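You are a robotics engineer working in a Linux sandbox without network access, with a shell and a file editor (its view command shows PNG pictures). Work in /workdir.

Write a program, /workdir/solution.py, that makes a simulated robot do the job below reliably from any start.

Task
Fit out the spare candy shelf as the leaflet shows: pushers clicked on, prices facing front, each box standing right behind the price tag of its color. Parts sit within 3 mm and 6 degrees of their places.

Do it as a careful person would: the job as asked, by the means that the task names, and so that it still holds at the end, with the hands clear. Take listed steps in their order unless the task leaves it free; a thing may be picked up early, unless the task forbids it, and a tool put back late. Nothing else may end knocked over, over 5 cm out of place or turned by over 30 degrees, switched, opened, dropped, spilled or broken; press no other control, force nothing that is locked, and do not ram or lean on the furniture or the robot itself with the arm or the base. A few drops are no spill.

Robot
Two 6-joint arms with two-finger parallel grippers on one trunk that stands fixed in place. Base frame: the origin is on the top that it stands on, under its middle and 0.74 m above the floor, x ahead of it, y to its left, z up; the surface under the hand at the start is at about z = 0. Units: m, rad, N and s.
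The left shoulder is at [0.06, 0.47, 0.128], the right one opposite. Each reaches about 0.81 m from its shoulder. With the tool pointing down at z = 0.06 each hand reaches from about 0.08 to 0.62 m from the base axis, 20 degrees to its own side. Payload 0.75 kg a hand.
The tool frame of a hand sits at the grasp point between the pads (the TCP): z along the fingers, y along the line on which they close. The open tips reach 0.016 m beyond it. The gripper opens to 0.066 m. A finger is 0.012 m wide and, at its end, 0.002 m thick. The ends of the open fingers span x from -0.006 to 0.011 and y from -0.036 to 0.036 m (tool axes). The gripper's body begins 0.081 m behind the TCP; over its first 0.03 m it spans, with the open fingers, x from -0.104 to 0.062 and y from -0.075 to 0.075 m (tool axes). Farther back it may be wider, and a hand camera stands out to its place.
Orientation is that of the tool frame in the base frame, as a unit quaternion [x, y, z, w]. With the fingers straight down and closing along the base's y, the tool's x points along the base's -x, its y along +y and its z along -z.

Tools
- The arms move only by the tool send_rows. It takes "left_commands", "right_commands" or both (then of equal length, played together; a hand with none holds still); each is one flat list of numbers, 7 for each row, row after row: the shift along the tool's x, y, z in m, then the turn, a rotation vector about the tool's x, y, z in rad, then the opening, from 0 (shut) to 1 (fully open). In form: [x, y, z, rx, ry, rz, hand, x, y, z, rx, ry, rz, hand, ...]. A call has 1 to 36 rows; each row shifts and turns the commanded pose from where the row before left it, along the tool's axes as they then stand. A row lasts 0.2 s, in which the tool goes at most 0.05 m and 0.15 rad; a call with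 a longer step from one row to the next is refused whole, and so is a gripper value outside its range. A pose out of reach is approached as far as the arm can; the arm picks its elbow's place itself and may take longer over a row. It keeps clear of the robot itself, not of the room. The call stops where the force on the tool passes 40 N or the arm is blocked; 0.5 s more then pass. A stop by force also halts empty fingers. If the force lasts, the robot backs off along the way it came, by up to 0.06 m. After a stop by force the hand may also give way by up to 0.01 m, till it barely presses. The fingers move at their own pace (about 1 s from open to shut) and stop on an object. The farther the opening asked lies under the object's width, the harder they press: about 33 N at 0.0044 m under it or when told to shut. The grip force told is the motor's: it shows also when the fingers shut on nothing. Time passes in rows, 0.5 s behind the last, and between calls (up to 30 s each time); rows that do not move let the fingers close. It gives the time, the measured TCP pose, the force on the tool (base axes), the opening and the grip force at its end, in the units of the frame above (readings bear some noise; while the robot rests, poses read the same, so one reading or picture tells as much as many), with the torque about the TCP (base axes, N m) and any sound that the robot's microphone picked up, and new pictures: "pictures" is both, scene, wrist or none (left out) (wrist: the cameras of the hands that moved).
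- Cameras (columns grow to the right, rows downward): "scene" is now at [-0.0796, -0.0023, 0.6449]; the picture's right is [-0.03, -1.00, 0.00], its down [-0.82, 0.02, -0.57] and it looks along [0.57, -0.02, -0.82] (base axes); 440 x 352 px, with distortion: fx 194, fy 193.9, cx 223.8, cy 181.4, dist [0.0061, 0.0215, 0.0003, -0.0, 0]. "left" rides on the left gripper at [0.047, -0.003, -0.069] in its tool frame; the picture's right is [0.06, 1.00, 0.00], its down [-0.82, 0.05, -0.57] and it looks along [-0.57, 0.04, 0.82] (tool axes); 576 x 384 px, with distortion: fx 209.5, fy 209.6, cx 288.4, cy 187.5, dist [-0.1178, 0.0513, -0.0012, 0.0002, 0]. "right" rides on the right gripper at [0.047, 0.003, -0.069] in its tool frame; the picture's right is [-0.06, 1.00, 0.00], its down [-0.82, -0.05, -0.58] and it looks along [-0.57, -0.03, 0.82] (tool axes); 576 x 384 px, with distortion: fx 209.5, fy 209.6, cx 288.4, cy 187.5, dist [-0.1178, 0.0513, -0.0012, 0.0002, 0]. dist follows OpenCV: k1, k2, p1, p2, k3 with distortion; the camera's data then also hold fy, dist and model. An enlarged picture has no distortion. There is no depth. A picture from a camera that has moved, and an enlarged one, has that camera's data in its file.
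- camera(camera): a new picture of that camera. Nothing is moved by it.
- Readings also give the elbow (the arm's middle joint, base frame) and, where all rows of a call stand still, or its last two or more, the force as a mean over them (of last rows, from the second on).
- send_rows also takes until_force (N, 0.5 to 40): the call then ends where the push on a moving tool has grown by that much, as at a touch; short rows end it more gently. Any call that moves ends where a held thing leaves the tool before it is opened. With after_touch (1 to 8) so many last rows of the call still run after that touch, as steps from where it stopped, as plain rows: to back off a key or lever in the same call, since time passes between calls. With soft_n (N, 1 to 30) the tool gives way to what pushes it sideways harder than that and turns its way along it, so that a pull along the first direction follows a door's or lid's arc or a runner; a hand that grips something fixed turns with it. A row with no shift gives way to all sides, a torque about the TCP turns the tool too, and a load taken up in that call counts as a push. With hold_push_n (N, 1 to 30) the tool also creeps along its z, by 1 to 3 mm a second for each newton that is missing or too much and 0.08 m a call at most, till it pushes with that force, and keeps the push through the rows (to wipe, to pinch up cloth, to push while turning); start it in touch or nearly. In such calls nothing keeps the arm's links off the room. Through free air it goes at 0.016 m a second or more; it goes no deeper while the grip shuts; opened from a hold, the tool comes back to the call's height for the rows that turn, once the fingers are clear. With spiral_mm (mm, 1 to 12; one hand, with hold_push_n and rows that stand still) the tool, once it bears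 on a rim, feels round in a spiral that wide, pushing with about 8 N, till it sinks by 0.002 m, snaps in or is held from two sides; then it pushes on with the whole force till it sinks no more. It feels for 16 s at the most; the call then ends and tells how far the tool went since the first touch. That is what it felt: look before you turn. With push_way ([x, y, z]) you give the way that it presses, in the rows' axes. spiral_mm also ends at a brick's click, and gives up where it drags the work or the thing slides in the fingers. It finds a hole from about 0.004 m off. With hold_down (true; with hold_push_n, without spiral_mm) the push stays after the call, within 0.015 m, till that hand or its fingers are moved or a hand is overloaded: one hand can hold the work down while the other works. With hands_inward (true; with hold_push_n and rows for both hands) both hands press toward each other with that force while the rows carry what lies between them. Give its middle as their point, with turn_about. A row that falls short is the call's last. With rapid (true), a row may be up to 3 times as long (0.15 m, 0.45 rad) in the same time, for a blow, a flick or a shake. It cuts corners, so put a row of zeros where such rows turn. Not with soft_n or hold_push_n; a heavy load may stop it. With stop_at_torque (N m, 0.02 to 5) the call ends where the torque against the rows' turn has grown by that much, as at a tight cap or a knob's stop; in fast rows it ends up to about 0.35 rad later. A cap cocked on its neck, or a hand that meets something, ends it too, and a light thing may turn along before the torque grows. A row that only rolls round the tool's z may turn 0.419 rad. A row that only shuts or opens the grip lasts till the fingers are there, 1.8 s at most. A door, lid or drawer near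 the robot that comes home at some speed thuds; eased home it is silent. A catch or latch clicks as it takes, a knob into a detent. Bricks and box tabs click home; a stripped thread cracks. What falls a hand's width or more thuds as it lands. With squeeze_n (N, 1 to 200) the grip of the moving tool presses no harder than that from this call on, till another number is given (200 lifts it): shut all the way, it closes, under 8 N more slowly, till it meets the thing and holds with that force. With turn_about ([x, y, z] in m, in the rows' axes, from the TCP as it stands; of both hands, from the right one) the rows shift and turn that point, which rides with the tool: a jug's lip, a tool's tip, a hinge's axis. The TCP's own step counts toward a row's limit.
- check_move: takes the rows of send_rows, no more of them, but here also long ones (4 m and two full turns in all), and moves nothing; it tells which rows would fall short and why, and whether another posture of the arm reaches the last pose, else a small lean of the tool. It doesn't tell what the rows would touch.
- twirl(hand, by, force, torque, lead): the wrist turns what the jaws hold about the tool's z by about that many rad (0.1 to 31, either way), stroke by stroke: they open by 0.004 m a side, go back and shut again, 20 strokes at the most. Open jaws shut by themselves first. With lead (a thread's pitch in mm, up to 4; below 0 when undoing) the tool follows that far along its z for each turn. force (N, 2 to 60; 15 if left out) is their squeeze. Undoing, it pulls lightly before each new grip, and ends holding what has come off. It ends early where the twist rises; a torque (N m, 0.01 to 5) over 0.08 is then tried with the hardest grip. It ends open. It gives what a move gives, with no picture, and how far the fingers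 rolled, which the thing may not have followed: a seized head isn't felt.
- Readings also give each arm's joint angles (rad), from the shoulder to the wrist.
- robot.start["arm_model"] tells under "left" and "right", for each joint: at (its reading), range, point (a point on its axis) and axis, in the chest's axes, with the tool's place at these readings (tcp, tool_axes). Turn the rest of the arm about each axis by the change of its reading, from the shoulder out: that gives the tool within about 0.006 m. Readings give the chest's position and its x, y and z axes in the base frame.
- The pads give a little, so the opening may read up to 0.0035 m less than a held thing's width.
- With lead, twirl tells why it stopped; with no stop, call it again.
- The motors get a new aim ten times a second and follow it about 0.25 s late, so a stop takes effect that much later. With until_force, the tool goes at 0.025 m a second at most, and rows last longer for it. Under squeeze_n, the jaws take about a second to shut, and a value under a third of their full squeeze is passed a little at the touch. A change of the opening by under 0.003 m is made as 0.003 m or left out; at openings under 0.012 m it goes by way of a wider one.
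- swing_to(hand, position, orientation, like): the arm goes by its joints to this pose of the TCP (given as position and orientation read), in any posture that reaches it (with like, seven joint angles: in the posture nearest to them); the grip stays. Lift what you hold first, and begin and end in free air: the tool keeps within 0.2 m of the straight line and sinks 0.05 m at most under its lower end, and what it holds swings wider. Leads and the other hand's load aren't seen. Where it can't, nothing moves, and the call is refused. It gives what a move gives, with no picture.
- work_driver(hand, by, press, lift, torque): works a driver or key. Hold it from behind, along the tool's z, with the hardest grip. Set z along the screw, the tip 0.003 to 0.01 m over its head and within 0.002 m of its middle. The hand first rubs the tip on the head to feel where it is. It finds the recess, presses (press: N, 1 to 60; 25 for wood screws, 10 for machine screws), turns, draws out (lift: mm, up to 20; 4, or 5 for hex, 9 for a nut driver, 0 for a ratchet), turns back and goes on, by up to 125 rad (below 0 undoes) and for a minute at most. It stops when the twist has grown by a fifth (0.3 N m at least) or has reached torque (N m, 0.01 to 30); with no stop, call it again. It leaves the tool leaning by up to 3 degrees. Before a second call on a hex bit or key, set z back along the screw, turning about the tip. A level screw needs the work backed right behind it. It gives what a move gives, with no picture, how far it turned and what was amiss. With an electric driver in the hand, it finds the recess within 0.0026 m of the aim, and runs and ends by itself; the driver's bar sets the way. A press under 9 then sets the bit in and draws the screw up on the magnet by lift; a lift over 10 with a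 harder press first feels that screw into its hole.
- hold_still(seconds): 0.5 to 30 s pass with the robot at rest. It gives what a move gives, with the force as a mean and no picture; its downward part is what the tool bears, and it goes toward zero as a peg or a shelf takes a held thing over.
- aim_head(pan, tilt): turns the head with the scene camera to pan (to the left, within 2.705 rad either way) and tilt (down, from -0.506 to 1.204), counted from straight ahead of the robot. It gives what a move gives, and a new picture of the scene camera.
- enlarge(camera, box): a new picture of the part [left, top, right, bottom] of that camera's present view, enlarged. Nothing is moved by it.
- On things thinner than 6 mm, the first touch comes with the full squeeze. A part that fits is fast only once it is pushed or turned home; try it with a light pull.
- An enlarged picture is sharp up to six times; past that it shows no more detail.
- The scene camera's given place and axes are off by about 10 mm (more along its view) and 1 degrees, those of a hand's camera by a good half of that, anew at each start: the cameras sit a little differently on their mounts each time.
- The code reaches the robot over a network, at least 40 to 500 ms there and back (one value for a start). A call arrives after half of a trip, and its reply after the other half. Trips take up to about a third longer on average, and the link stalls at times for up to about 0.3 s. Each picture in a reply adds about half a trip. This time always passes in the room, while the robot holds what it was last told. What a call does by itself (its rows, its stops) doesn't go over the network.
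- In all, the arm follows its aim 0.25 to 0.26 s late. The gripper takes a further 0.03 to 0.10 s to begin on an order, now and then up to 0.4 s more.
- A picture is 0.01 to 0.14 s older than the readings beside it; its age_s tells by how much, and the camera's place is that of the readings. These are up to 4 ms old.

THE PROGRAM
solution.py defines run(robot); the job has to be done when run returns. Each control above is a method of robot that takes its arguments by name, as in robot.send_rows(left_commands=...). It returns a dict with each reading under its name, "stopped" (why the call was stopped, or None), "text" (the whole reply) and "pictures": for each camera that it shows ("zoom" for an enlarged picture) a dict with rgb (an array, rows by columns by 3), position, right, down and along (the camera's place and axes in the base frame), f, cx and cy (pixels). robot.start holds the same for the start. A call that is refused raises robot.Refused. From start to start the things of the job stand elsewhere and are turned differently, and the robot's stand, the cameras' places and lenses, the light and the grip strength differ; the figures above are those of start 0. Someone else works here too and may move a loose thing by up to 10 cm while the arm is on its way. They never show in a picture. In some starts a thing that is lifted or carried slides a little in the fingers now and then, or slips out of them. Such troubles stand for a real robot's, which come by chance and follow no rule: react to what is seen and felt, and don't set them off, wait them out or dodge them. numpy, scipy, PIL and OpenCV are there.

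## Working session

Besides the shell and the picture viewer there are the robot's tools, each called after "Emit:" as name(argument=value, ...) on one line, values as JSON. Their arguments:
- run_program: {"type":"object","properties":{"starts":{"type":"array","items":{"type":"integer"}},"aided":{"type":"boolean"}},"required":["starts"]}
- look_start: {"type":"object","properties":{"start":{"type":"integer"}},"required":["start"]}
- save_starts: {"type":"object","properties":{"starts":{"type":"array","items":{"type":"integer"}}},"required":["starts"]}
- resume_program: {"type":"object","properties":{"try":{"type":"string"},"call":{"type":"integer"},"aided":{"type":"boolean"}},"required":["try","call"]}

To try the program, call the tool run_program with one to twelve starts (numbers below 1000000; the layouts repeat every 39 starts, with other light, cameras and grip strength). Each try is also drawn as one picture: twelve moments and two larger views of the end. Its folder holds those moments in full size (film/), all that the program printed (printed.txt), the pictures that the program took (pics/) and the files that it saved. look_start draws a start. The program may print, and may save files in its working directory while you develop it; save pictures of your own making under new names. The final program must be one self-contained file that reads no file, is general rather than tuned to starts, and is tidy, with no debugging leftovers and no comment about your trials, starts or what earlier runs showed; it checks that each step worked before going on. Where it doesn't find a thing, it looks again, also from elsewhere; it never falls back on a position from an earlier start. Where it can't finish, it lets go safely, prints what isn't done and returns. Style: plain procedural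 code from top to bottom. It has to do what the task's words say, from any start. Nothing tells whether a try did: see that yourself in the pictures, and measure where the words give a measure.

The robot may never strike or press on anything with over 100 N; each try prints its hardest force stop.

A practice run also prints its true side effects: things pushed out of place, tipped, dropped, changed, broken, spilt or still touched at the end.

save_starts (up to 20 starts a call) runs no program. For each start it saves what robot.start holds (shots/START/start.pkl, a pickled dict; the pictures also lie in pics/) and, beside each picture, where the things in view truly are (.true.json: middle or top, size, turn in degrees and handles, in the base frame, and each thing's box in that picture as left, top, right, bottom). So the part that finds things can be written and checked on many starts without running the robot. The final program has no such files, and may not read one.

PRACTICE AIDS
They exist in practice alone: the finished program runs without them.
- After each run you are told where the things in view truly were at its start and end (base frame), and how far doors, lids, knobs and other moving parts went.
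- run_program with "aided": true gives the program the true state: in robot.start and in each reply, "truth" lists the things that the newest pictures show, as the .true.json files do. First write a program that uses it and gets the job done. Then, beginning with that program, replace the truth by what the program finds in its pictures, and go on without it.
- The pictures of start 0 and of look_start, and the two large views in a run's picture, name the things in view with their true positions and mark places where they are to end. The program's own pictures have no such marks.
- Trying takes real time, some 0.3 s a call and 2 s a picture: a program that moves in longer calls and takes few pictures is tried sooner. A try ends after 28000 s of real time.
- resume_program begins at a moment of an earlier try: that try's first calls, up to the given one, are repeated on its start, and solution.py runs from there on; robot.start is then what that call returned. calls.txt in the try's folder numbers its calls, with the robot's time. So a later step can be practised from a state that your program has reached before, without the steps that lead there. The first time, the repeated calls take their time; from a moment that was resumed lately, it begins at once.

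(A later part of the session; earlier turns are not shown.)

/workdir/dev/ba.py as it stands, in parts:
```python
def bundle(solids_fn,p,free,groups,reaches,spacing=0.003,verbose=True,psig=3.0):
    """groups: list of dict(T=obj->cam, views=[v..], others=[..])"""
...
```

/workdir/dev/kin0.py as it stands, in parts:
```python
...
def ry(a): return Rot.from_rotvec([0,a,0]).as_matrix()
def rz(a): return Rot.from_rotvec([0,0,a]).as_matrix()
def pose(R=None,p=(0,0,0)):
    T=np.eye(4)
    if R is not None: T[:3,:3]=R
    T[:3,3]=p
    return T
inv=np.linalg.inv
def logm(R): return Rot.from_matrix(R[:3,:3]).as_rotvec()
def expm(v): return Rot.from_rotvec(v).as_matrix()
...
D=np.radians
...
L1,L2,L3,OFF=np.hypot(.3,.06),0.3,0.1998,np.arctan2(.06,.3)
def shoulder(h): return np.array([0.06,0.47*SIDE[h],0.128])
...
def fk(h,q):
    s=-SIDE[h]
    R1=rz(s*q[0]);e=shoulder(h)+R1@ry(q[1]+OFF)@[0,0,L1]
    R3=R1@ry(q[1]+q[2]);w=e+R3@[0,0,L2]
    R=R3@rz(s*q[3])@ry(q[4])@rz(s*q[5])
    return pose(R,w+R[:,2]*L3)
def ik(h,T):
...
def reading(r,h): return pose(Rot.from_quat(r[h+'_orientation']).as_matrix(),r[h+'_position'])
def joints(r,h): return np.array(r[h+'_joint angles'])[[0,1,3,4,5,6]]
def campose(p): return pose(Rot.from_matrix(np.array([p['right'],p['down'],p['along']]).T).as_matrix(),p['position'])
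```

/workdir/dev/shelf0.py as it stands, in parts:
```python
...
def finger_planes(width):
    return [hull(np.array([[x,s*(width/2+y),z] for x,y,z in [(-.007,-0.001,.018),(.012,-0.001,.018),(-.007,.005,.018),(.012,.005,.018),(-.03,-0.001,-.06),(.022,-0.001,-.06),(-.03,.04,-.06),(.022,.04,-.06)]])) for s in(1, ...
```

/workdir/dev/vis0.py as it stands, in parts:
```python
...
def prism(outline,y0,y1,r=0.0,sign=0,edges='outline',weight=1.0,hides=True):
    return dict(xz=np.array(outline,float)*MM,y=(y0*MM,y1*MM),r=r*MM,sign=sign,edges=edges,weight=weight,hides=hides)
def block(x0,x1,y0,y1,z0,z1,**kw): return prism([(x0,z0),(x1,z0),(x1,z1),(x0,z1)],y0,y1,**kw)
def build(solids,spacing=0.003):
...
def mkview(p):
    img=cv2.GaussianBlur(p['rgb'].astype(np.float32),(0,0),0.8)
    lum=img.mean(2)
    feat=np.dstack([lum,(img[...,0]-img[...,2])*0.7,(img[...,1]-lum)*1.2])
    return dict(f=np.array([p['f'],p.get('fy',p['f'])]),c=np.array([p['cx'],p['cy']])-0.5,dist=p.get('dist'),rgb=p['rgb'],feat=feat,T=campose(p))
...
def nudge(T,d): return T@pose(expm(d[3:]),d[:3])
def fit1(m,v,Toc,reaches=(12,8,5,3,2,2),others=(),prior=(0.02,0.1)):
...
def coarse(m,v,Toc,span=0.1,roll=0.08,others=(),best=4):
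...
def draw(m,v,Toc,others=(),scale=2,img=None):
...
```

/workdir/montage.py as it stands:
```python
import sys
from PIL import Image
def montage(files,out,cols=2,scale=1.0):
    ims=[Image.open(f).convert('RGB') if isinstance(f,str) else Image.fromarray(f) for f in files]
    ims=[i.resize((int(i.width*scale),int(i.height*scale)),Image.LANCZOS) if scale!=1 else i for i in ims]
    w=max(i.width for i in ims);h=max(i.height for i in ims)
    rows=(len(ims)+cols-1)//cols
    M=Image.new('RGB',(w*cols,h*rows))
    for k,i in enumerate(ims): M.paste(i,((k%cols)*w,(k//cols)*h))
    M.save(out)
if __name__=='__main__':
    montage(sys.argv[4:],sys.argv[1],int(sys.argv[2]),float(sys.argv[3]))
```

View /workdir/m1.png

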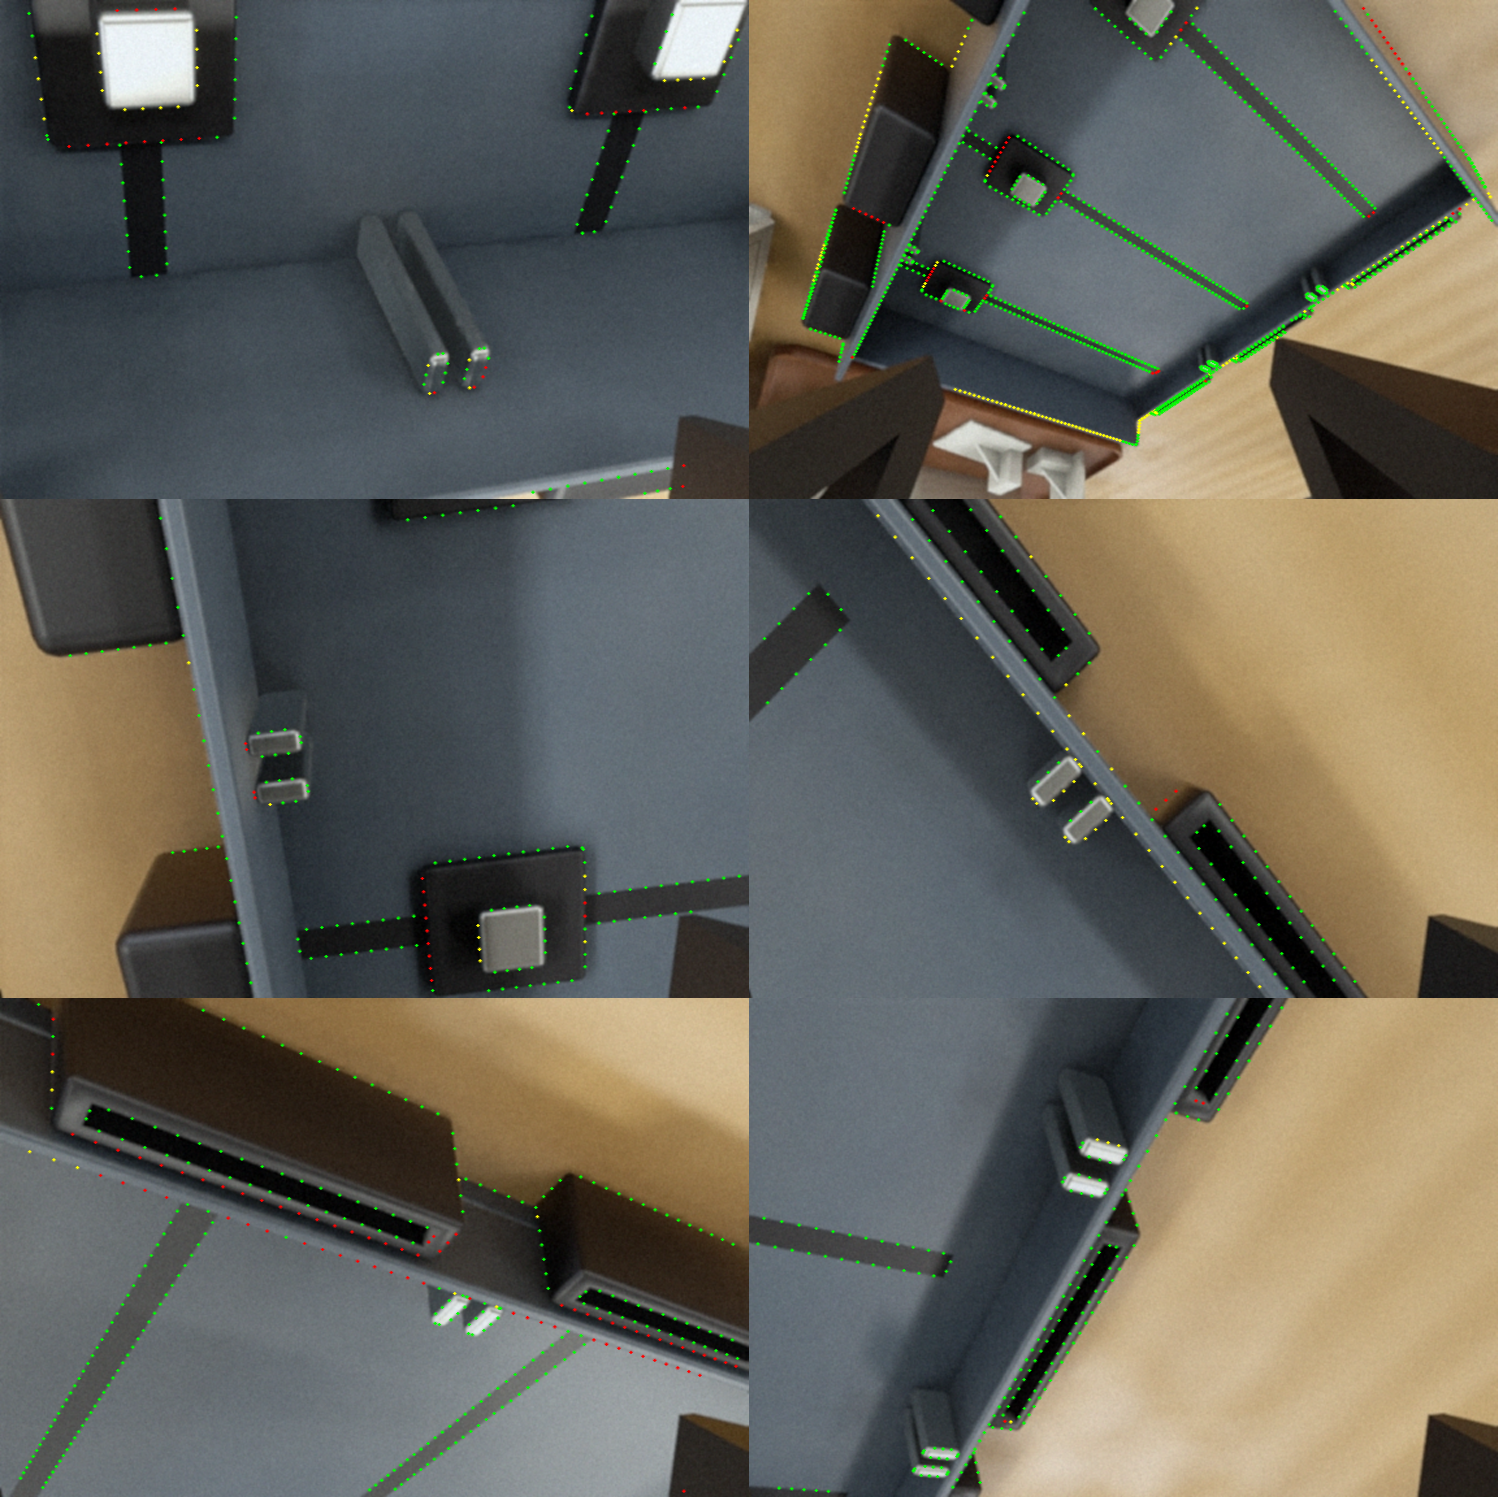

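```bash
cd /workdir; cat > /tmp/t4.py <<'E'
for f in('kin0','vis0'): exec(open(f'dev/{f}.py').read())
from scipy.optimize import least_squares
O=pickle.load(open('ba.pkl','rb'))[::2];p,Ts=pickle.load(open('ba4.pkl','rb'))
S=pose(rz(D(1)),(0.359,-0.052,0))
data=[]
for o,T in zip(O,Ts):
    h=o[0]
    if h=='scene':
        d=inv(campose(o[1]))@S@inv(T);print('scene',d[:3,3]*1000,np.degrees(logm(d)));continue
    Tr=reading(o[4],h);C=inv(Tr)@campose(o[1]);Tt=S@inv(T)@inv(C);d=inv(Tr)@Tt
    print(h,joints(o[4],h),'tool err',d[:3,3]*1000,np.degrees(logm(d)),'| base',(Tt-Tr)[:3,3]*1000,'C',C[:3,3]*1000)
    if h=='right': data.append((ik(h,Tr),C,S@inv(T)))
def grav(q):
    h='right';out=[]
    def U(q):
        T=fk(h,q);w=T[:3,3]-T[:3,2]*L3
        e=shoulder(h)+rz(q[0])@ry(q[1]+OFF)@[0,0,L1]
        return 9.81*(0.8*(e[2]+0.128)/2+0.8*(e[2]+w[2])/2+0.9*(w[2]+T[2,2]*0.08))
    return np.array([-(U(q+d*1e-5)-U(q))/1e-5 for d in np.eye(6)])
def res(x,mode):
    r=[]
    for q,C,Tc in data:
        dq=x[:6]+(x[12:18]*grav(q) if mode>=1 else 0)
        d=inv(pose(expm(x[21:24]*(mode>=2)),x[18:21]*(mode>=2))@fk('right',q+dq)@nudge(np.eye(4),x[6:12]))@Tc@inv(C)
        r+=list(d[:3,3]*1000)+list(np.degrees(logm(d))*3)
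    return np.r_[r,x/0.1]
for mode in range(3):
    s=least_squares(res,np.zeros(24),args=(mode,));r=s.fun[:-24].reshape(-1,6)/[1,1,1,3,3,3]
    print('dq',np.degrees(s.x[:6]),'tool',s.x[6:9]*1000,np.degrees(s.x[9:12]),'k',s.x[12:18],'base',s.x[18:21]*1000,np.degrees(s.x[21:]));print('rms',np.sqrt((r**2).mean(0)))
print(np.round(r,2))
E
python3 /tmp/t4.py
```

```text
right [ 0.75   0.517  1.019  0.258  1.653 -0.049] tool err [  3.2118   3.3418 -13.3949] [-4.6574 -0.1091  2.8478] | base [-1.7329 -2.1827 13.8975] C [ 47.3982   4.484  -67.3688]
right [ 0.286  0.321  1.827  1.009  1.283 -0.155] tool err [ -5.7568  10.3605 -20.2422] [-4.9616 -1.0209  4.0537] | base [12.4084 -8.3533 18.0687] C [ 47.4756   4.3368 -67.7152]
right [ 1.037 -0.115  2.054 -0.185  0.695  0.627] tool err [ 4.2147 -2.5436 -9.7857] [-1.6083  1.868   6.3827] | base [-5.377  -7.3839  6.0465] C [ 47.2242   4.6366 -67.8127]
right [ 0.585  0.661  0.845  0.421  1.733 -1.714] tool err [ -0.7826   3.8321 -15.9414] [ 0.7686 -4.0575  2.4695] | base [ 1.7305 -6.6602 14.9021] C [ 47.2116   4.5197 -67.4811]
right [ 0.782  0.239  1.796 -0.087  0.579  0.59 ] tool err [-0.0036 -5.3206 -9.6699] [-1.7151  1.4131  6.7662] | base [-2.219  -8.0702  7.1947] C [ 47.4146   4.5369 -67.6695]
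right [ 0.511  0.475  1.408  0.564  1.122 -1.052] tool err [ -2.1658  -0.5817 -16.3769] [-1.9113 -3.3407  5.0414] | base [ 2.4023 -6.5874 14.9689] C [ 47.1937   4.0163 -67.7297]
right [ 0.815  0.871  0.569 -0.075  1.754 -0.778] tool err [ 3.9835  3.8569 -8.7975] [-3.5566 -2.6121  2.5321] | base [-3.9602 -3.2261  9.058 ] C [ 47.6465   4.3603 -67.4982]
right [ 1.031  0.515  1.319  0.049  1.504 -0.005] tool err [ 5.0351  3.6884 -9.0312] [-4.9447  0.3637  3.5259] | base [-4.3963 -1.0436 10.0051] C [ 47.5631   4.1965 -67.616 ]
right [ 0.737 -0.045  2.264  0.927  0.658 -1.51 ] tool err [ -1.1021  -4.4971 -15.1439] [ 0.241  -2.3644  6.465 ] | base [ 4.9062 -8.7844 12.2287] C [ 47.3278   4.426  -67.3175]
right [ 0.731  0.333  1.628  0.541  1.33  -1.588] tool err [ -2.9614   2.0842 -15.3429] [ 0.3474 -4.1452  4.158 ] | base [ 3.2752 -3.6868 14.9732] C [ 47.5201   4.3613 -67.573 ]
right [ 1.328 -0.112  2.346 -0.935  0.503  1.353] tool err [ 8.0296 -9.0236 -8.0346] [0.4317 2.3999 6.6748] | base [ -2.6835 -14.2055   1.2072] C [ 47.3149   4.535  -67.65  ]
scene [  2.9947  -6.6498 -10.6381] [-0.9316  0.8925  0.3151]
left [ 0.951  0.44   1.138  0.089  1.29  -1.004] tool err [-8.4698 -3.5819 12.0861] [ 0.8618 -1.6186 -1.9612] | base [ -5.4198  -9.6864 -10.3655] C [ 47.4611  -3.2121 -68.3089]
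left [ 1.215  0.204  1.66  -0.353  0.845  0.358] tool err [-6.1556 -3.7938 12.6112] [ 1.7474 -0.0913 -2.7174] | base [  4.3744 -10.8124  -8.6767] C [ 47.307   -3.4134 -68.4177]
dq [-1.7172 -0.5396  0.7774  4.3963  0.0699  0.7884] tool [ 0.6161  2.4262 -8.6758] [-0.3387  0.3011  0.7883] k [0. 0. 0. 0. 0. 0.] base [0. 0. 0.] [0. 0. 0.]
rms [0.7473 0.6179 0.7766 0.1542 0.1498 0.0474]
dq [-1.7268 -0.7508  0.6599  4.4436  0.0319  0.7702] tool [ 0.5733  2.3204 -8.7307] [-0.2809  0.3294  0.7702] k [-0.      0.0005  0.0009 -0.0006 -0.0075  0.    ] base [0. 0. 0.] [0. 0. 0.]
rms [0.7727 0.5792 0.5527 0.1718 0.1537 0.0552]
dq [-0.6544  0.486   0.3925  4.4841  0.0048  1.0524] tool [ 0.6526  2.1535 -7.4259] [-0.2689  0.3181  1.0524] k [ 0.     -0.0001 -0.0007  0.003   0.0034  0.    ] base [ 6.7004 -4.1299  3.7196] [ 0.3525 -0.4903 -0.4861]
rms [0.1101 0.1378 0.2443 0.0908 0.0324 0.0492]
[[ 0.07  0.01 -0.12  0.03 -0.01  0.01]
 [-0.22  0.05 -0.02  0.    0.03 -0.03]
 [ 0.08  0.24 -0.31  0.16 -0.02 -0.05]
 [ 0.09 -0.08 -0.17  0.02  0.04  0.05]
 [-0.05  0.01  0.29 -0.07 -0.08 -0.04]
 [-0.   -0.04  0.54 -0.06  0.04  0.02]
 [ 0.02  0.14 -0.24 -0.04  0.01  0.13]
 [ 0.04 -0.22  0.03 -0.2   0.   -0.04]
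 [ 0.05 -0.12 -0.12  0.02 -0.01 -0.03]
 [-0.2   0.17  0.24  0.09 -0.01 -0.01]
 [ 0.14 -0.16 -0.11  0.04  0.   -0.  ]]
```

```bash
cd /workdir; cat > /tmp/t5.py <<'E'
exec(open('dev/kin0.py').read())
L=pickle.load(open('runs/006_start0/log.pkl','rb'))
M=[e for e in L if e[0]=='move']
np.set_printoptions(precision=1,suppress=True,linewidth=220,formatter={'float':lambda x:'%6.1f'%x})
q0=None
for e in M[2:52]:
    h=e[2];qc=ik(h,e[3]);qm=ik(h,reading(e[4],h));qj=joints(e[4],h)
    if q0 is None or e[1]=='fr': q0=qc
    print(e[1],(qc-q0)*1000,'lag',(qm-qc)*1000,'jn',(qj-qc)*1000,'F',np.array(e[4][h+'_wrist_force']))
print()
for e in M[149:]:
    h=e[2];qc=ik(h,e[3]);qm=ik(h,reading(e[4],h))
    if len(e[1])==0: print(h[0],(qc-q0)*100,'lag',(qm-qc)*1000,'F',np.array(e[4][h+'_wrist_force']))
    q0=qc
E
python3 /tmp/t5.py | cut -c1-200 | head -84
```

```text
fr [   0.0    0.0    0.0    0.0    0.0    0.0] lag [  -4.1   -2.2  -15.1   -5.0   13.9    2.8] jn [  -3.3   -1.0  -16.2   -3.0   12.6   -0.3] F [   0.9    1.4    2.4]
fr0 [  -1.7    2.0   -3.3    0.0    1.2   -1.7] lag [  -2.4   -2.7   -8.8   -4.5   10.9    4.4] jn [  -1.5   -1.0  -10.9   -3.0   11.3    1.5] F [  -1.9   -2.4    1.2]
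fr0 [  -3.5    4.1   -6.5    0.0    2.5   -3.5] lag [  -0.3   -3.4   -5.3   -5.7    9.7    6.7] jn [   0.2   -1.0   -7.7   -3.0   10.1    3.2] F [  -2.8   -4.0   -0.1]
fr0 [  -5.2    6.1   -9.8    0.0    3.7   -5.2] lag [   0.9   -3.1   -3.4   -5.1   10.3    7.8] jn [   1.9   -1.1   -4.4   -3.0    8.8    4.9] F [  -4.2   -5.3   -1.4]
fr0 [  -6.9    8.2  -13.1    0.0    5.0   -6.9] lag [   2.9   -4.5    1.9   -5.1    6.4    7.8] jn [   3.6   -2.1   -1.1   -3.0    7.6    6.6] F [  -4.8   -4.8   -1.2]
fr0 [  -8.6   10.2  -16.5    0.0    6.3   -8.6] lag [   4.7   -1.3    0.1   -4.6    7.8    9.6] jn [   5.4   -0.2   -2.7   -3.0    8.3    8.4] F [  -4.9   -6.0   -1.3]
fr0 [ -10.3   12.3  -19.8    0.0    7.5  -10.3] lag [   5.8    0.2   -4.3   -3.5    9.1    8.4] jn [   7.1    2.7   -6.4   -3.0   10.0    7.1] F [  -5.4   -7.6   -2.0]
fr0 [  -8.6   10.2  -16.5    0.0    6.3   -8.6] lag [   4.0    2.7   -8.5   -3.5   10.7    6.6] jn [   5.4    4.8   -9.7   -3.0   11.3    5.4] F [  -2.2   -3.3   -0.3]
fr0 [  -6.9    8.2  -13.1    0.0    5.0   -6.9] lag [   3.0    4.8  -11.8   -5.1   10.8    5.9] jn [   3.6    6.9  -13.1   -3.0   11.6    3.6] F [  -2.5   -1.6   -0.1]
fr0 [  -5.2    6.1   -9.8    0.0    3.7   -5.2] lag [   1.5    8.8  -16.3   -5.1   11.2    4.3] jn [   1.9    8.9  -16.4   -3.0    8.8    1.9] F [   2.5    4.2    0.9]
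fr0 [  -3.5    4.1   -6.5    0.0    2.5   -3.5] lag [  -0.3   10.8  -19.6   -5.1   12.5    2.6] jn [   0.2   11.0  -19.7   -3.0   10.1    0.2] F [   2.5    1.9    1.9]
fr0 [  -1.7    2.0   -3.3    0.0    1.2   -1.7] lag [  -2.3   12.0  -16.0   -4.7   10.6   -1.4] jn [  -1.5   13.0  -15.9   -3.0   10.3   -1.5] F [   3.1    4.3    2.0]
fr0 [   0.0    0.0    0.0    0.0    0.0    0.0] lag [  -4.0   14.1  -19.3   -4.7   11.8   -3.2] jn [  -3.3   15.0  -19.2   -3.0   11.6   -3.3] F [   3.1    5.1    2.8]
fr0 [   1.7   -2.0    3.2   -0.0   -1.2    1.7] lag [  -5.7   16.1  -22.5   -4.7   13.0   -4.9] jn [  -5.0   17.0  -22.4   -3.0   12.8   -5.0] F [   3.3    2.8    1.6]
fr0 [   3.5   -4.0    6.5   -0.0   -2.4    3.5] lag [  -7.8   16.4   -9.4   -4.1    2.4   -3.0] jn [  -6.7   19.1  -11.7   -3.0    3.0   -5.7] F [   5.4    7.5    0.2]
fr0 [   5.2   -6.0    9.7   -0.0   -3.7    5.2] lag [  -9.5   18.4  -12.6   -4.1    3.6   -4.7] jn [  -8.5   21.1  -14.9   -3.0    4.2   -5.5] F [   5.5    5.5   -0.6]
fr0 [   7.0   -8.0   12.9   -0.0   -4.9    7.0] lag [  -6.1   21.7  -15.6   -4.1    3.3   -1.3] jn [  -5.2   23.0  -16.1   -3.0    3.4   -2.2] F [   6.3    7.3    0.0]
fr0 [   8.7  -10.0   16.0   -0.0   -6.1    8.7] lag [  -6.4   20.9  -11.5   -3.6    2.8   -1.7] jn [  -7.0   23.0  -14.2   -3.0    3.6   -2.0] F [   6.5    8.2    0.4]
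fr0 [  10.5  -12.0   19.2   -0.0   -7.2   10.5] lag [  -7.0   17.9   -7.7   -3.5    1.9   -2.3] jn [  -6.7   20.0  -10.4   -3.0    2.8   -3.7] F [   7.0    8.5    0.5]
fr0 [   8.7  -10.0   16.0   -0.0   -6.1    8.7] lag [  -4.9   16.8   -5.9   -4.7    2.9    0.0] jn [  -5.0   18.0   -7.2   -3.0    3.6   -2.0] F [   1.8    1.7   -1.7]
fr0 [   7.0   -8.0   12.9   -0.0   -4.9    7.0] lag [  -3.9   14.8   -2.7   -3.0    2.8    0.7] jn [  -3.2   16.0   -4.1   -3.0    2.4   -0.2] F [   0.7    1.7   -2.1]
fr0 [   5.2   -6.0    9.7   -0.0   -3.7    5.2] lag [  -1.9   13.1    0.8   -4.2    2.7    2.9] jn [  -1.5   14.1   -0.9   -3.0    2.2    1.5] F [   0.0   -1.4   -1.7]
fr0 [   3.5   -4.0    6.5   -0.0   -2.4    3.5] lag [   0.0    9.7    0.5   -3.5    2.0    4.7] jn [   0.3   12.1   -2.7   -3.0    3.0    3.3] F [  -2.6   -4.7   -2.9]
fr0 [   1.7   -2.0    3.2   -0.0   -1.2    1.7] lag [   1.8    7.6    3.7   -3.5    0.8    6.5] jn [   2.0   10.0    0.6   -3.0    1.8    5.0] F [  -2.0   -3.1   -1.9]
fr0 [   0.0    0.0    0.0    0.0    0.0    0.0] lag [   3.5    6.3    2.8   -4.1    0.3    8.3] jn [   3.7    8.0   -0.2   -3.0    2.6    6.7] F [  -3.0   -4.3   -2.4]
fr1 [   1.2    2.9   -4.7   -0.0    1.8    1.2] lag [   2.3    3.3    7.5   -4.1   -1.5    7.1] jn [   2.6    5.1    4.5   -3.0    0.8    5.6] F [  -3.6   -3.8   -2.6]
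fr1 [   2.4    5.9   -9.4   -0.0    3.6    2.4] lag [   1.5    0.4    7.9   -4.6   -1.7    6.4] jn [   1.4    2.2    4.2   -3.0    1.0    4.4] F [  -3.5   -5.0   -2.2]
fr1 [   3.6    8.8  -14.2   -0.0    5.4    3.6] lag [   0.3   -2.6   12.6   -4.6   -3.5    5.2] jn [   0.2   -0.8    9.0   -3.0   -0.8    3.2] F [  -3.0   -3.7   -1.5]
fr1 [   4.8   11.8  -19.0   -0.0    7.2    4.8] lag [  -0.7   -4.8   11.9   -5.1   -3.2    4.2] jn [  -1.0   -3.7    9.8   -3.0   -2.6    2.0] F [  -4.6   -6.7   -1.6]
fr1 [   5.9   14.7  -23.8   -0.0    9.1    5.9] lag [  -1.5   -7.4    9.3   -5.6   -0.8    3.5] jn [  -2.2   -4.7    6.6   -3.0    0.5    0.8] F [  -5.0   -8.0   -2.6]
fr1 [   7.1   17.7  -28.6   -0.0   10.9    7.1] lag [  -2.9   -3.5    5.7   -5.6   -1.2    2.1] jn [  -3.4   -0.7    2.4   -3.0    0.7   -0.4] F [  -4.4   -5.0   -1.8]
fr1 [   5.9   14.7  -23.8   -0.0    9.1    5.9] lag [  -1.7   -0.6    0.9   -5.6    0.7    3.3] jn [  -2.2    2.3   -2.4   -3.0    2.5    0.8] F [  -4.2   -6.2   -1.2]
fr1 [   4.8   11.8  -19.0   -0.0    7.2    4.8] lag [  -0.6    2.4   -3.9   -5.6    2.5    4.4] jn [  -1.0    5.3   -7.2   -3.0    4.4    2.0] F [  -2.5   -3.1    0.1]
fr1 [   3.6    8.8  -14.2   -0.0    5.4    3.6] lag [   0.3    5.8   -9.1   -4.5    2.7    5.1] jn [   0.2    8.2  -12.0   -3.0    4.2    3.2] F [   2.7    3.2    1.2]
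fr1 [   2.4    5.9   -9.4   -0.0    3.6    2.4] lag [   1.8    8.9  -11.3   -5.7    3.5    6.8] jn [   1.4   11.2  -11.8   -3.0    2.0    4.4] F [   4.2    5.3    1.8]
fr1 [   1.2    2.9   -4.7   -0.0    1.8    1.2] lag [   3.0   11.8  -16.1   -5.7    5.3    8.0] jn [   2.6   14.1  -16.5   -3.0    3.8    5.6] F [   3.7    4.9    2.0]
fr1 [   0.0    0.0    0.0    0.0    0.0    0.0] lag [   4.3   14.8  -15.4   -5.1    4.4    7.3] jn [   3.7   17.0  -16.2   -3.0    4.6    4.7] F [   2.9    5.6   -0.2]
fr1 [  -1.2   -2.9    4.7    0.0   -1.8   -1.2] lag [   5.0   16.7  -13.7   -4.6    3.6    7.8] jn [   5.0   19.9  -16.9   -3.0    6.3    6.0] F [   5.2    7.0    0.6]
fr1 [  -2.4   -5.8    9.3    0.0   -3.5   -2.4] lag [   6.3   19.6  -13.6   -4.1    3.4    7.1] jn [   6.2   22.8  -16.5   -3.0    4.1    6.2] F [   4.5    8.1    0.4]
fr1 [  -3.6   -8.7   14.0    0.0   -5.3   -3.6] lag [   6.7   22.3  -12.8   -3.6    2.7    7.4] jn [   7.4   23.7  -16.2   -3.0    3.9    7.4] F [   5.6    9.4    0.3]
fr1 [  -4.8  -11.6   18.6    0.0   -7.0   -4.8] lag [   6.4   19.9  -10.2   -3.6    2.4    7.1] jn [   6.6   21.6  -11.8   -3.0    2.6    6.6] F [   4.0    7.2   -0.8]
fr1 [  -6.1  -14.5   23.2    0.0   -8.7   -6.1] lag [   6.4   23.2  -13.9   -3.6    2.8    7.1] jn [   5.8   24.5  -16.4   -3.0    2.3    5.8] F [   4.8    8.6    1.0]
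fr1 [  -7.3  -17.3   27.8    0.0  -10.4   -7.3] lag [   6.8   22.0  -13.2   -4.8    4.9    5.8] jn [   7.0   23.4  -14.0   -3.0    4.0    5.0] F [   4.7    8.9    0.3]
fr1 [  -6.1  -14.5   23.2    0.0   -8.7   -6.1] lag [   5.6   19.2   -8.6   -4.8    3.2    4.5] jn [   5.8   20.5   -9.4   -3.0    2.3    3.8] F [   4.7    8.1   -0.6]
fr1 [  -4.8  -11.6   18.6    0.0   -7.0   -4.8] lag [   3.8   16.1   -3.7   -3.6   -0.2    2.5] jn [   4.6   17.6   -4.8   -3.0   -1.4    2.6] F [   5.2    6.6    0.3]
fr1 [  -3.6   -8.7   14.0    0.0   -5.3   -3.6] lag [   2.9   12.8    1.5   -4.8   -0.6    1.9] jn [   3.4   14.7   -0.2   -3.0   -1.1    1.4] F [   2.1    2.6   -1.7]
fr1 [  -2.4   -5.8    9.3    0.0   -3.5   -2.4] lag [   1.1   10.2    5.7   -3.1   -1.0    1.7] jn [   2.2   11.8    4.5   -3.0   -0.9    0.2] F [   0.9    1.1   -2.3]
fr1 [  -1.2   -2.9    4.7    0.0   -1.8   -1.2] lag [  -0.1    7.2    4.0   -3.6    0.9    0.6] jn [   1.0    8.9    2.1   -3.0    0.3   -1.0] F [  -2.4   -3.6   -2.5]
fr1 [   0.0    0.0    0.0    0.0    0.0    0.0] lag [  -1.5    4.4    8.2   -3.6   -0.5   -0.8] jn [  -0.3    6.0    6.8   -3.0   -1.4   -2.3] F [  -3.3   -4.0   -2.3]
fr2 [   0.0   -0.7   -2.3   -0.0    3.0    0.0] lag [  -0.7    4.6    8.9   -4.1   -4.2    0.0] jn [  -0.3    6.7    6.1   -3.0   -2.4   -2.3] F [  -2.9   -5.3   -2.4]

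r [ -15.7    5.2  -19.0   31.7  -17.0  -22.3] lag [  -1.5   34.6   -5.3   -4.2    2.2   -0.6] F [  -0.6   -0.1   -2.9]
r [  -6.5    1.7  -12.4   -6.1   44.1  -80.4] lag [   7.8   15.7    7.9    2.7   -1.5   10.9] F [  -1.0   -0.1   -2.8]
r [   0.0    4.0  -23.5    0.9   18.9    5.1] lag [   7.2   -7.9   13.1   -4.2   -4.6   -3.5] F [  -9.1   -8.0   -4.6]
r [ -45.9  -23.7  106.2   74.9  -57.0  -14.7] lag [   1.8   18.2  -11.2   -4.4    7.0    2.5] F [   7.1    2.4   -1.7]
r [   0.0   -7.8   -7.2   -3.3    8.1   13.0] lag [   2.1   16.0   11.8    7.1   -1.6   -7.8] F [  -1.0   -0.4   -4.2]
r [  76.1  -35.1   29.2 -115.9  -66.4   65.4] lag [  -9.3   10.5   -2.7   -6.2    1.0   -0.5] F [   3.9    5.9   -0.2]
r [   0.0   -4.6  -12.5    2.8   16.9   -4.0] lag [  -4.1    8.4   16.4  -13.1   -4.4   13.7] F [   0.5    0.6   -4.0]
r [ -46.3   82.5 -107.1   57.9   86.2 -230.9] lag [   2.2    8.6  -17.9   -7.5   10.9    7.2] F [ -11.8   -5.5   -3.0]
r [   0.0    5.1  -26.0    2.3   18.9    9.2] lag [   2.7   14.6  -26.8    3.4   15.2    5.6] F [ -12.3   -7.3   -4.2]
r [  21.0  -48.3  120.8  -54.6 -134.5  222.9] lag [  -9.8   17.8  -12.3    5.3    8.5  -10.8] F [   5.6    2.8   -1.4]
r [  -0.0   -6.1   -9.3    1.7   15.4   -2.2] lag [  -6.6   15.0    8.3   -3.5    3.0    5.5] F [  -0.2   -0.6   -2.9]
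r [ -28.5   31.7  -31.2   64.2   40.1 -163.6] lag [   5.5   -3.0    5.3   -0.7   -0.5    5.3] F [  -7.4   -3.8   -0.4]
r [   0.0   -4.2  -10.2   -3.1   12.3    8.2] lag [   6.2   24.8    3.2    2.7   -0.5   -3.4] F [   0.4   -0.4   -3.5]
r [  30.7   41.6  -69.7  -61.1   48.9   19.8] lag [   1.2   21.0  -38.5    2.5   21.4    1.1] F [ -10.9  -11.3   -3.2]
r [   0.0    0.0    0.0    0.0    0.0    0.0] lag [   1.2   21.1  -39.0    2.5   21.8    1.1] F [ -10.7   -9.9   -3.2]
r [  22.2  -35.8   72.0   13.8  -22.7   78.1] lag [  -3.3   20.4   -6.2  -12.1   -3.2   -6.5] F [   6.0    8.9   -0.6]
r [   0.0   -3.2  -11.6    0.0   14.8    0.9] lag [  -3.3   21.9   14.4  -12.0  -13.7   -4.7] F [   0.7   -0.4   -3.6]
r [ -30.3  -51.7  106.9   88.6 -100.3 -153.5] lag [   3.6   11.5  -16.8  -19.9    7.7   13.4] F [   4.9    5.2   -2.3]
r [   0.0   -9.7   -8.9  -16.5   12.2   21.7] lag [   4.2   14.0    9.0    8.1   -9.7  -12.2] F [   0.4    0.1   -4.8]
r [  -0.3   49.2  -56.3  -23.7   55.6  -29.5] lag [   0.1   -5.1    1.0   -2.5    1.1   13.0] F [  -5.1   -5.0   -0.8]
r [   0.0   -5.3   -9.6   -1.4   12.7    7.7] lag [   0.6   25.6   -1.3   -3.1   -3.7   -2.1] F [  -0.7   -0.7   -3.6]
r [  61.1  -40.9   82.2 -146.0  -96.0  288.1] lag [ -13.1   12.5   -8.1  -11.6    5.9    0.4] F [   2.8    5.6   -1.2]
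r [   0.0  -16.8  -21.1   35.5   28.3  -43.5] lag [  -4.8    2.7   16.1  -16.9    4.3   11.1] F [   0.0    0.0   -4.5]
r [ -63.2  -28.4  -12.4   57.3   91.8  -21.4] lag [   7.6   -2.2   12.8   -4.6   -6.6    9.1] F [  -1.1    1.6   -3.2]
l [   0.0    3.4  -19.2    0.0   15.8    0.0] lag [ -12.6  -22.7   18.1    4.8    0.8   -9.2] F [  -2.8    0.9   -2.8]
l [  24.7   98.7  -69.6    9.3  -56.8 -172.1] lag [  -4.4   -5.8    4.9   -2.7    4.5    8.5] F [  -6.2    8.0   -3.3]
l [   0.0    1.8  -19.6   -0.3   17.8    1.7] lag [  -3.4  -10.0   13.6   -0.8   -3.7   -4.9] F [  -5.8    9.0   -4.4]
l [  26.1  -26.9   72.2  -44.0  -61.6  135.4] lag [  -2.4    9.6    2.0   -1.4   -2.6   -0.2] F [   3.3   -7.3   -0.3]
l [   0.0   -3.4  -12.4    3.9   14.9   -6.4] lag [  -1.8    9.6   22.5   -6.7   -9.9   13.6] F [  -0.1   -0.1   -3.9]
l [  -7.0  -11.5   47.2  -21.1    6.5   13.9] lag [   8.1   12.2  -10.1    5.3   -2.2   -1.4] F [   2.2   -5.6   -0.7]
l [   0.0   -6.5  -10.1    3.7   14.6   -8.8] lag [   0.4   -0.8   22.8   -1.0  -11.2    2.4] F [  -1.4    0.2   -3.5]
l [ -67.6    9.5    5.5   97.7  -10.2  -61.3] lag [   2.0  -13.4   -5.6    6.9    6.8   -1.5] F [   1.3   -1.1    3.6]
l [   0.0   -6.2  -10.2   -3.1   14.6    8.1] lag [  -5.1   11.8   11.0   12.9   -0.6  -20.5] F [  -0.6    0.8   -4.3]
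```

```bash
cd /workdir; cat > /tmp/t6.py <<'E'
import sys; sys.path.insert(0,'/workdir')
from montage import montage
import cv2,pickle
ims=[pickle.load(open(f'shots/{s}/start.pkl','rb'))['pictures'] for s in range(39)]
montage([i['scene']['rgb'][40:260,60:400] for i in ims[3:39:3]],'m1.png',4,1.1)
E
python3 /tmp/t6.py
cat > /tmp/t7.py <<'E'
import sys; sys.path.insert(0,'/workdir')
from montage import montage
for f in('kin0','vis0','shelf0','ba'): exec(open(f'dev/{f}.py').read())
L=pickle.load(open('runs/006_start0/log.pkl','rb'))
P=[]
for e in L:
    if e[0]=='move': last=e[4]
    else: P.append((*e[:4],{**last,**e[4]}))
PP=dict(x0=-20,x1=-16,W=28,H=64,z0=0.,bx=16,bw=15,bh=14,gw=2,gx=12,gz=42)
def pusher(p):
    g=type('o',(),p)
    return [block(g.x0,g.x1,-g.W,g.W,g.z0,g.H,r=1.0,sign=1,edges='all'),block(g.x1,g.bx,-g.bw,g.bw,0,g.bh,r=1.0,sign=1,edges='all'),
      prism([(g.x1,g.bh),(g.gx,g.bh),(g.x1,g.gz)],-g.gw,g.gw,r=0.3,edges='all')]
m=build(pusher(PP),0.002)
A=pose(rz(D(1)),(0.258,0.188,0.004))@pose(None,(0.002,0,0))
B=pose(rz(D(-11))@ry(-np.pi/2)@np.diag([1,1,1.]),(0,0,0))
B=pose(rz(D(169))@ry(-np.pi/2),(0.324,0.195,0.022))@pose(None,(0.002,0,-0.032))
G=[];ims=[];rng=np.random.default_rng(0)
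for k in range(7):
    e=P[28+2*k];z=P[29+2*k];v=mkview(e[4]['pictures']['left']);vz=mkview(z[4]['pictures']['zoom']);v['c']=v['c']-[.33,.2]
    oth=[(finger_planes(0.066),inv(v['T'])@reading(e[4],'left'),0.001)]
    T0=inv(v['T'])@pose(None,(0,0.008,0.010))@(B if k<4 else A)
    c=[fit1(m,v,T,(6,4,3,2,2),oth,prior=(0.006,0.03)) for T in coarse(m,v,T0,others=oth,best=6)]
    T,q=max(c,key=lambda a:a[1]);T,q2=fit1(m,vz,T,(12,8,5,3),oth,prior=(0.006,0.03));print(q,q2)
    G.append(dict(T=T,views=[v,vz],others=oth))
p=bundle(pusher,PP,[k for k in PP if k not in('x0','W')],G,[8,8,6,6,5,5,4,4,3,3,2,2,2],spacing=0.002)
m=build(pusher(p),0.002)
montage([draw(m,g['views'][1],g['T'],g['others'],scale=0.9) for g in G],'m2.png',3)
pickle.dump((p,[g['T'] for g in G]),open('ba5.pkl','wb'))
E
python3 /tmp/t7.py
```

```text
0.604962390862079 0.6167637343447601
0.693842647996639 0.6710749240467238
0.900927633576923 0.851338700765094
0.640095936569928 0.5432814041847402
0.6978873509564928 0.5399092672734949
0.575295438969298 0.5518878995192097
0.7450680329735138 0.7149574966935517
8 score 0.516 rms 0.75
8 score 0.557 rms 0.44
6 score 0.553 rms 0.36
6 score 0.558 rms 0.36
5 score 0.560 rms 0.31
5 score 0.564 rms 0.31
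4 score 0.566 rms 0.27
4 score 0.566 rms 0.27
3 score 0.568 rms 0.26
3 score 0.575 rms 0.26
2 score 0.576 rms 0.26
2 score 0.583 rms 0.22
2 score 0.583 rms 0.22
x1=-16.25(0.06), H=64.30(0.09), z0=0.35(0.09), bx=17.00(0.08), bw=15.04(0.03), bh=14.07(0.07), gw=2.00(0.02), gx=12.01(0.18), gz=40.32(0.16)
```

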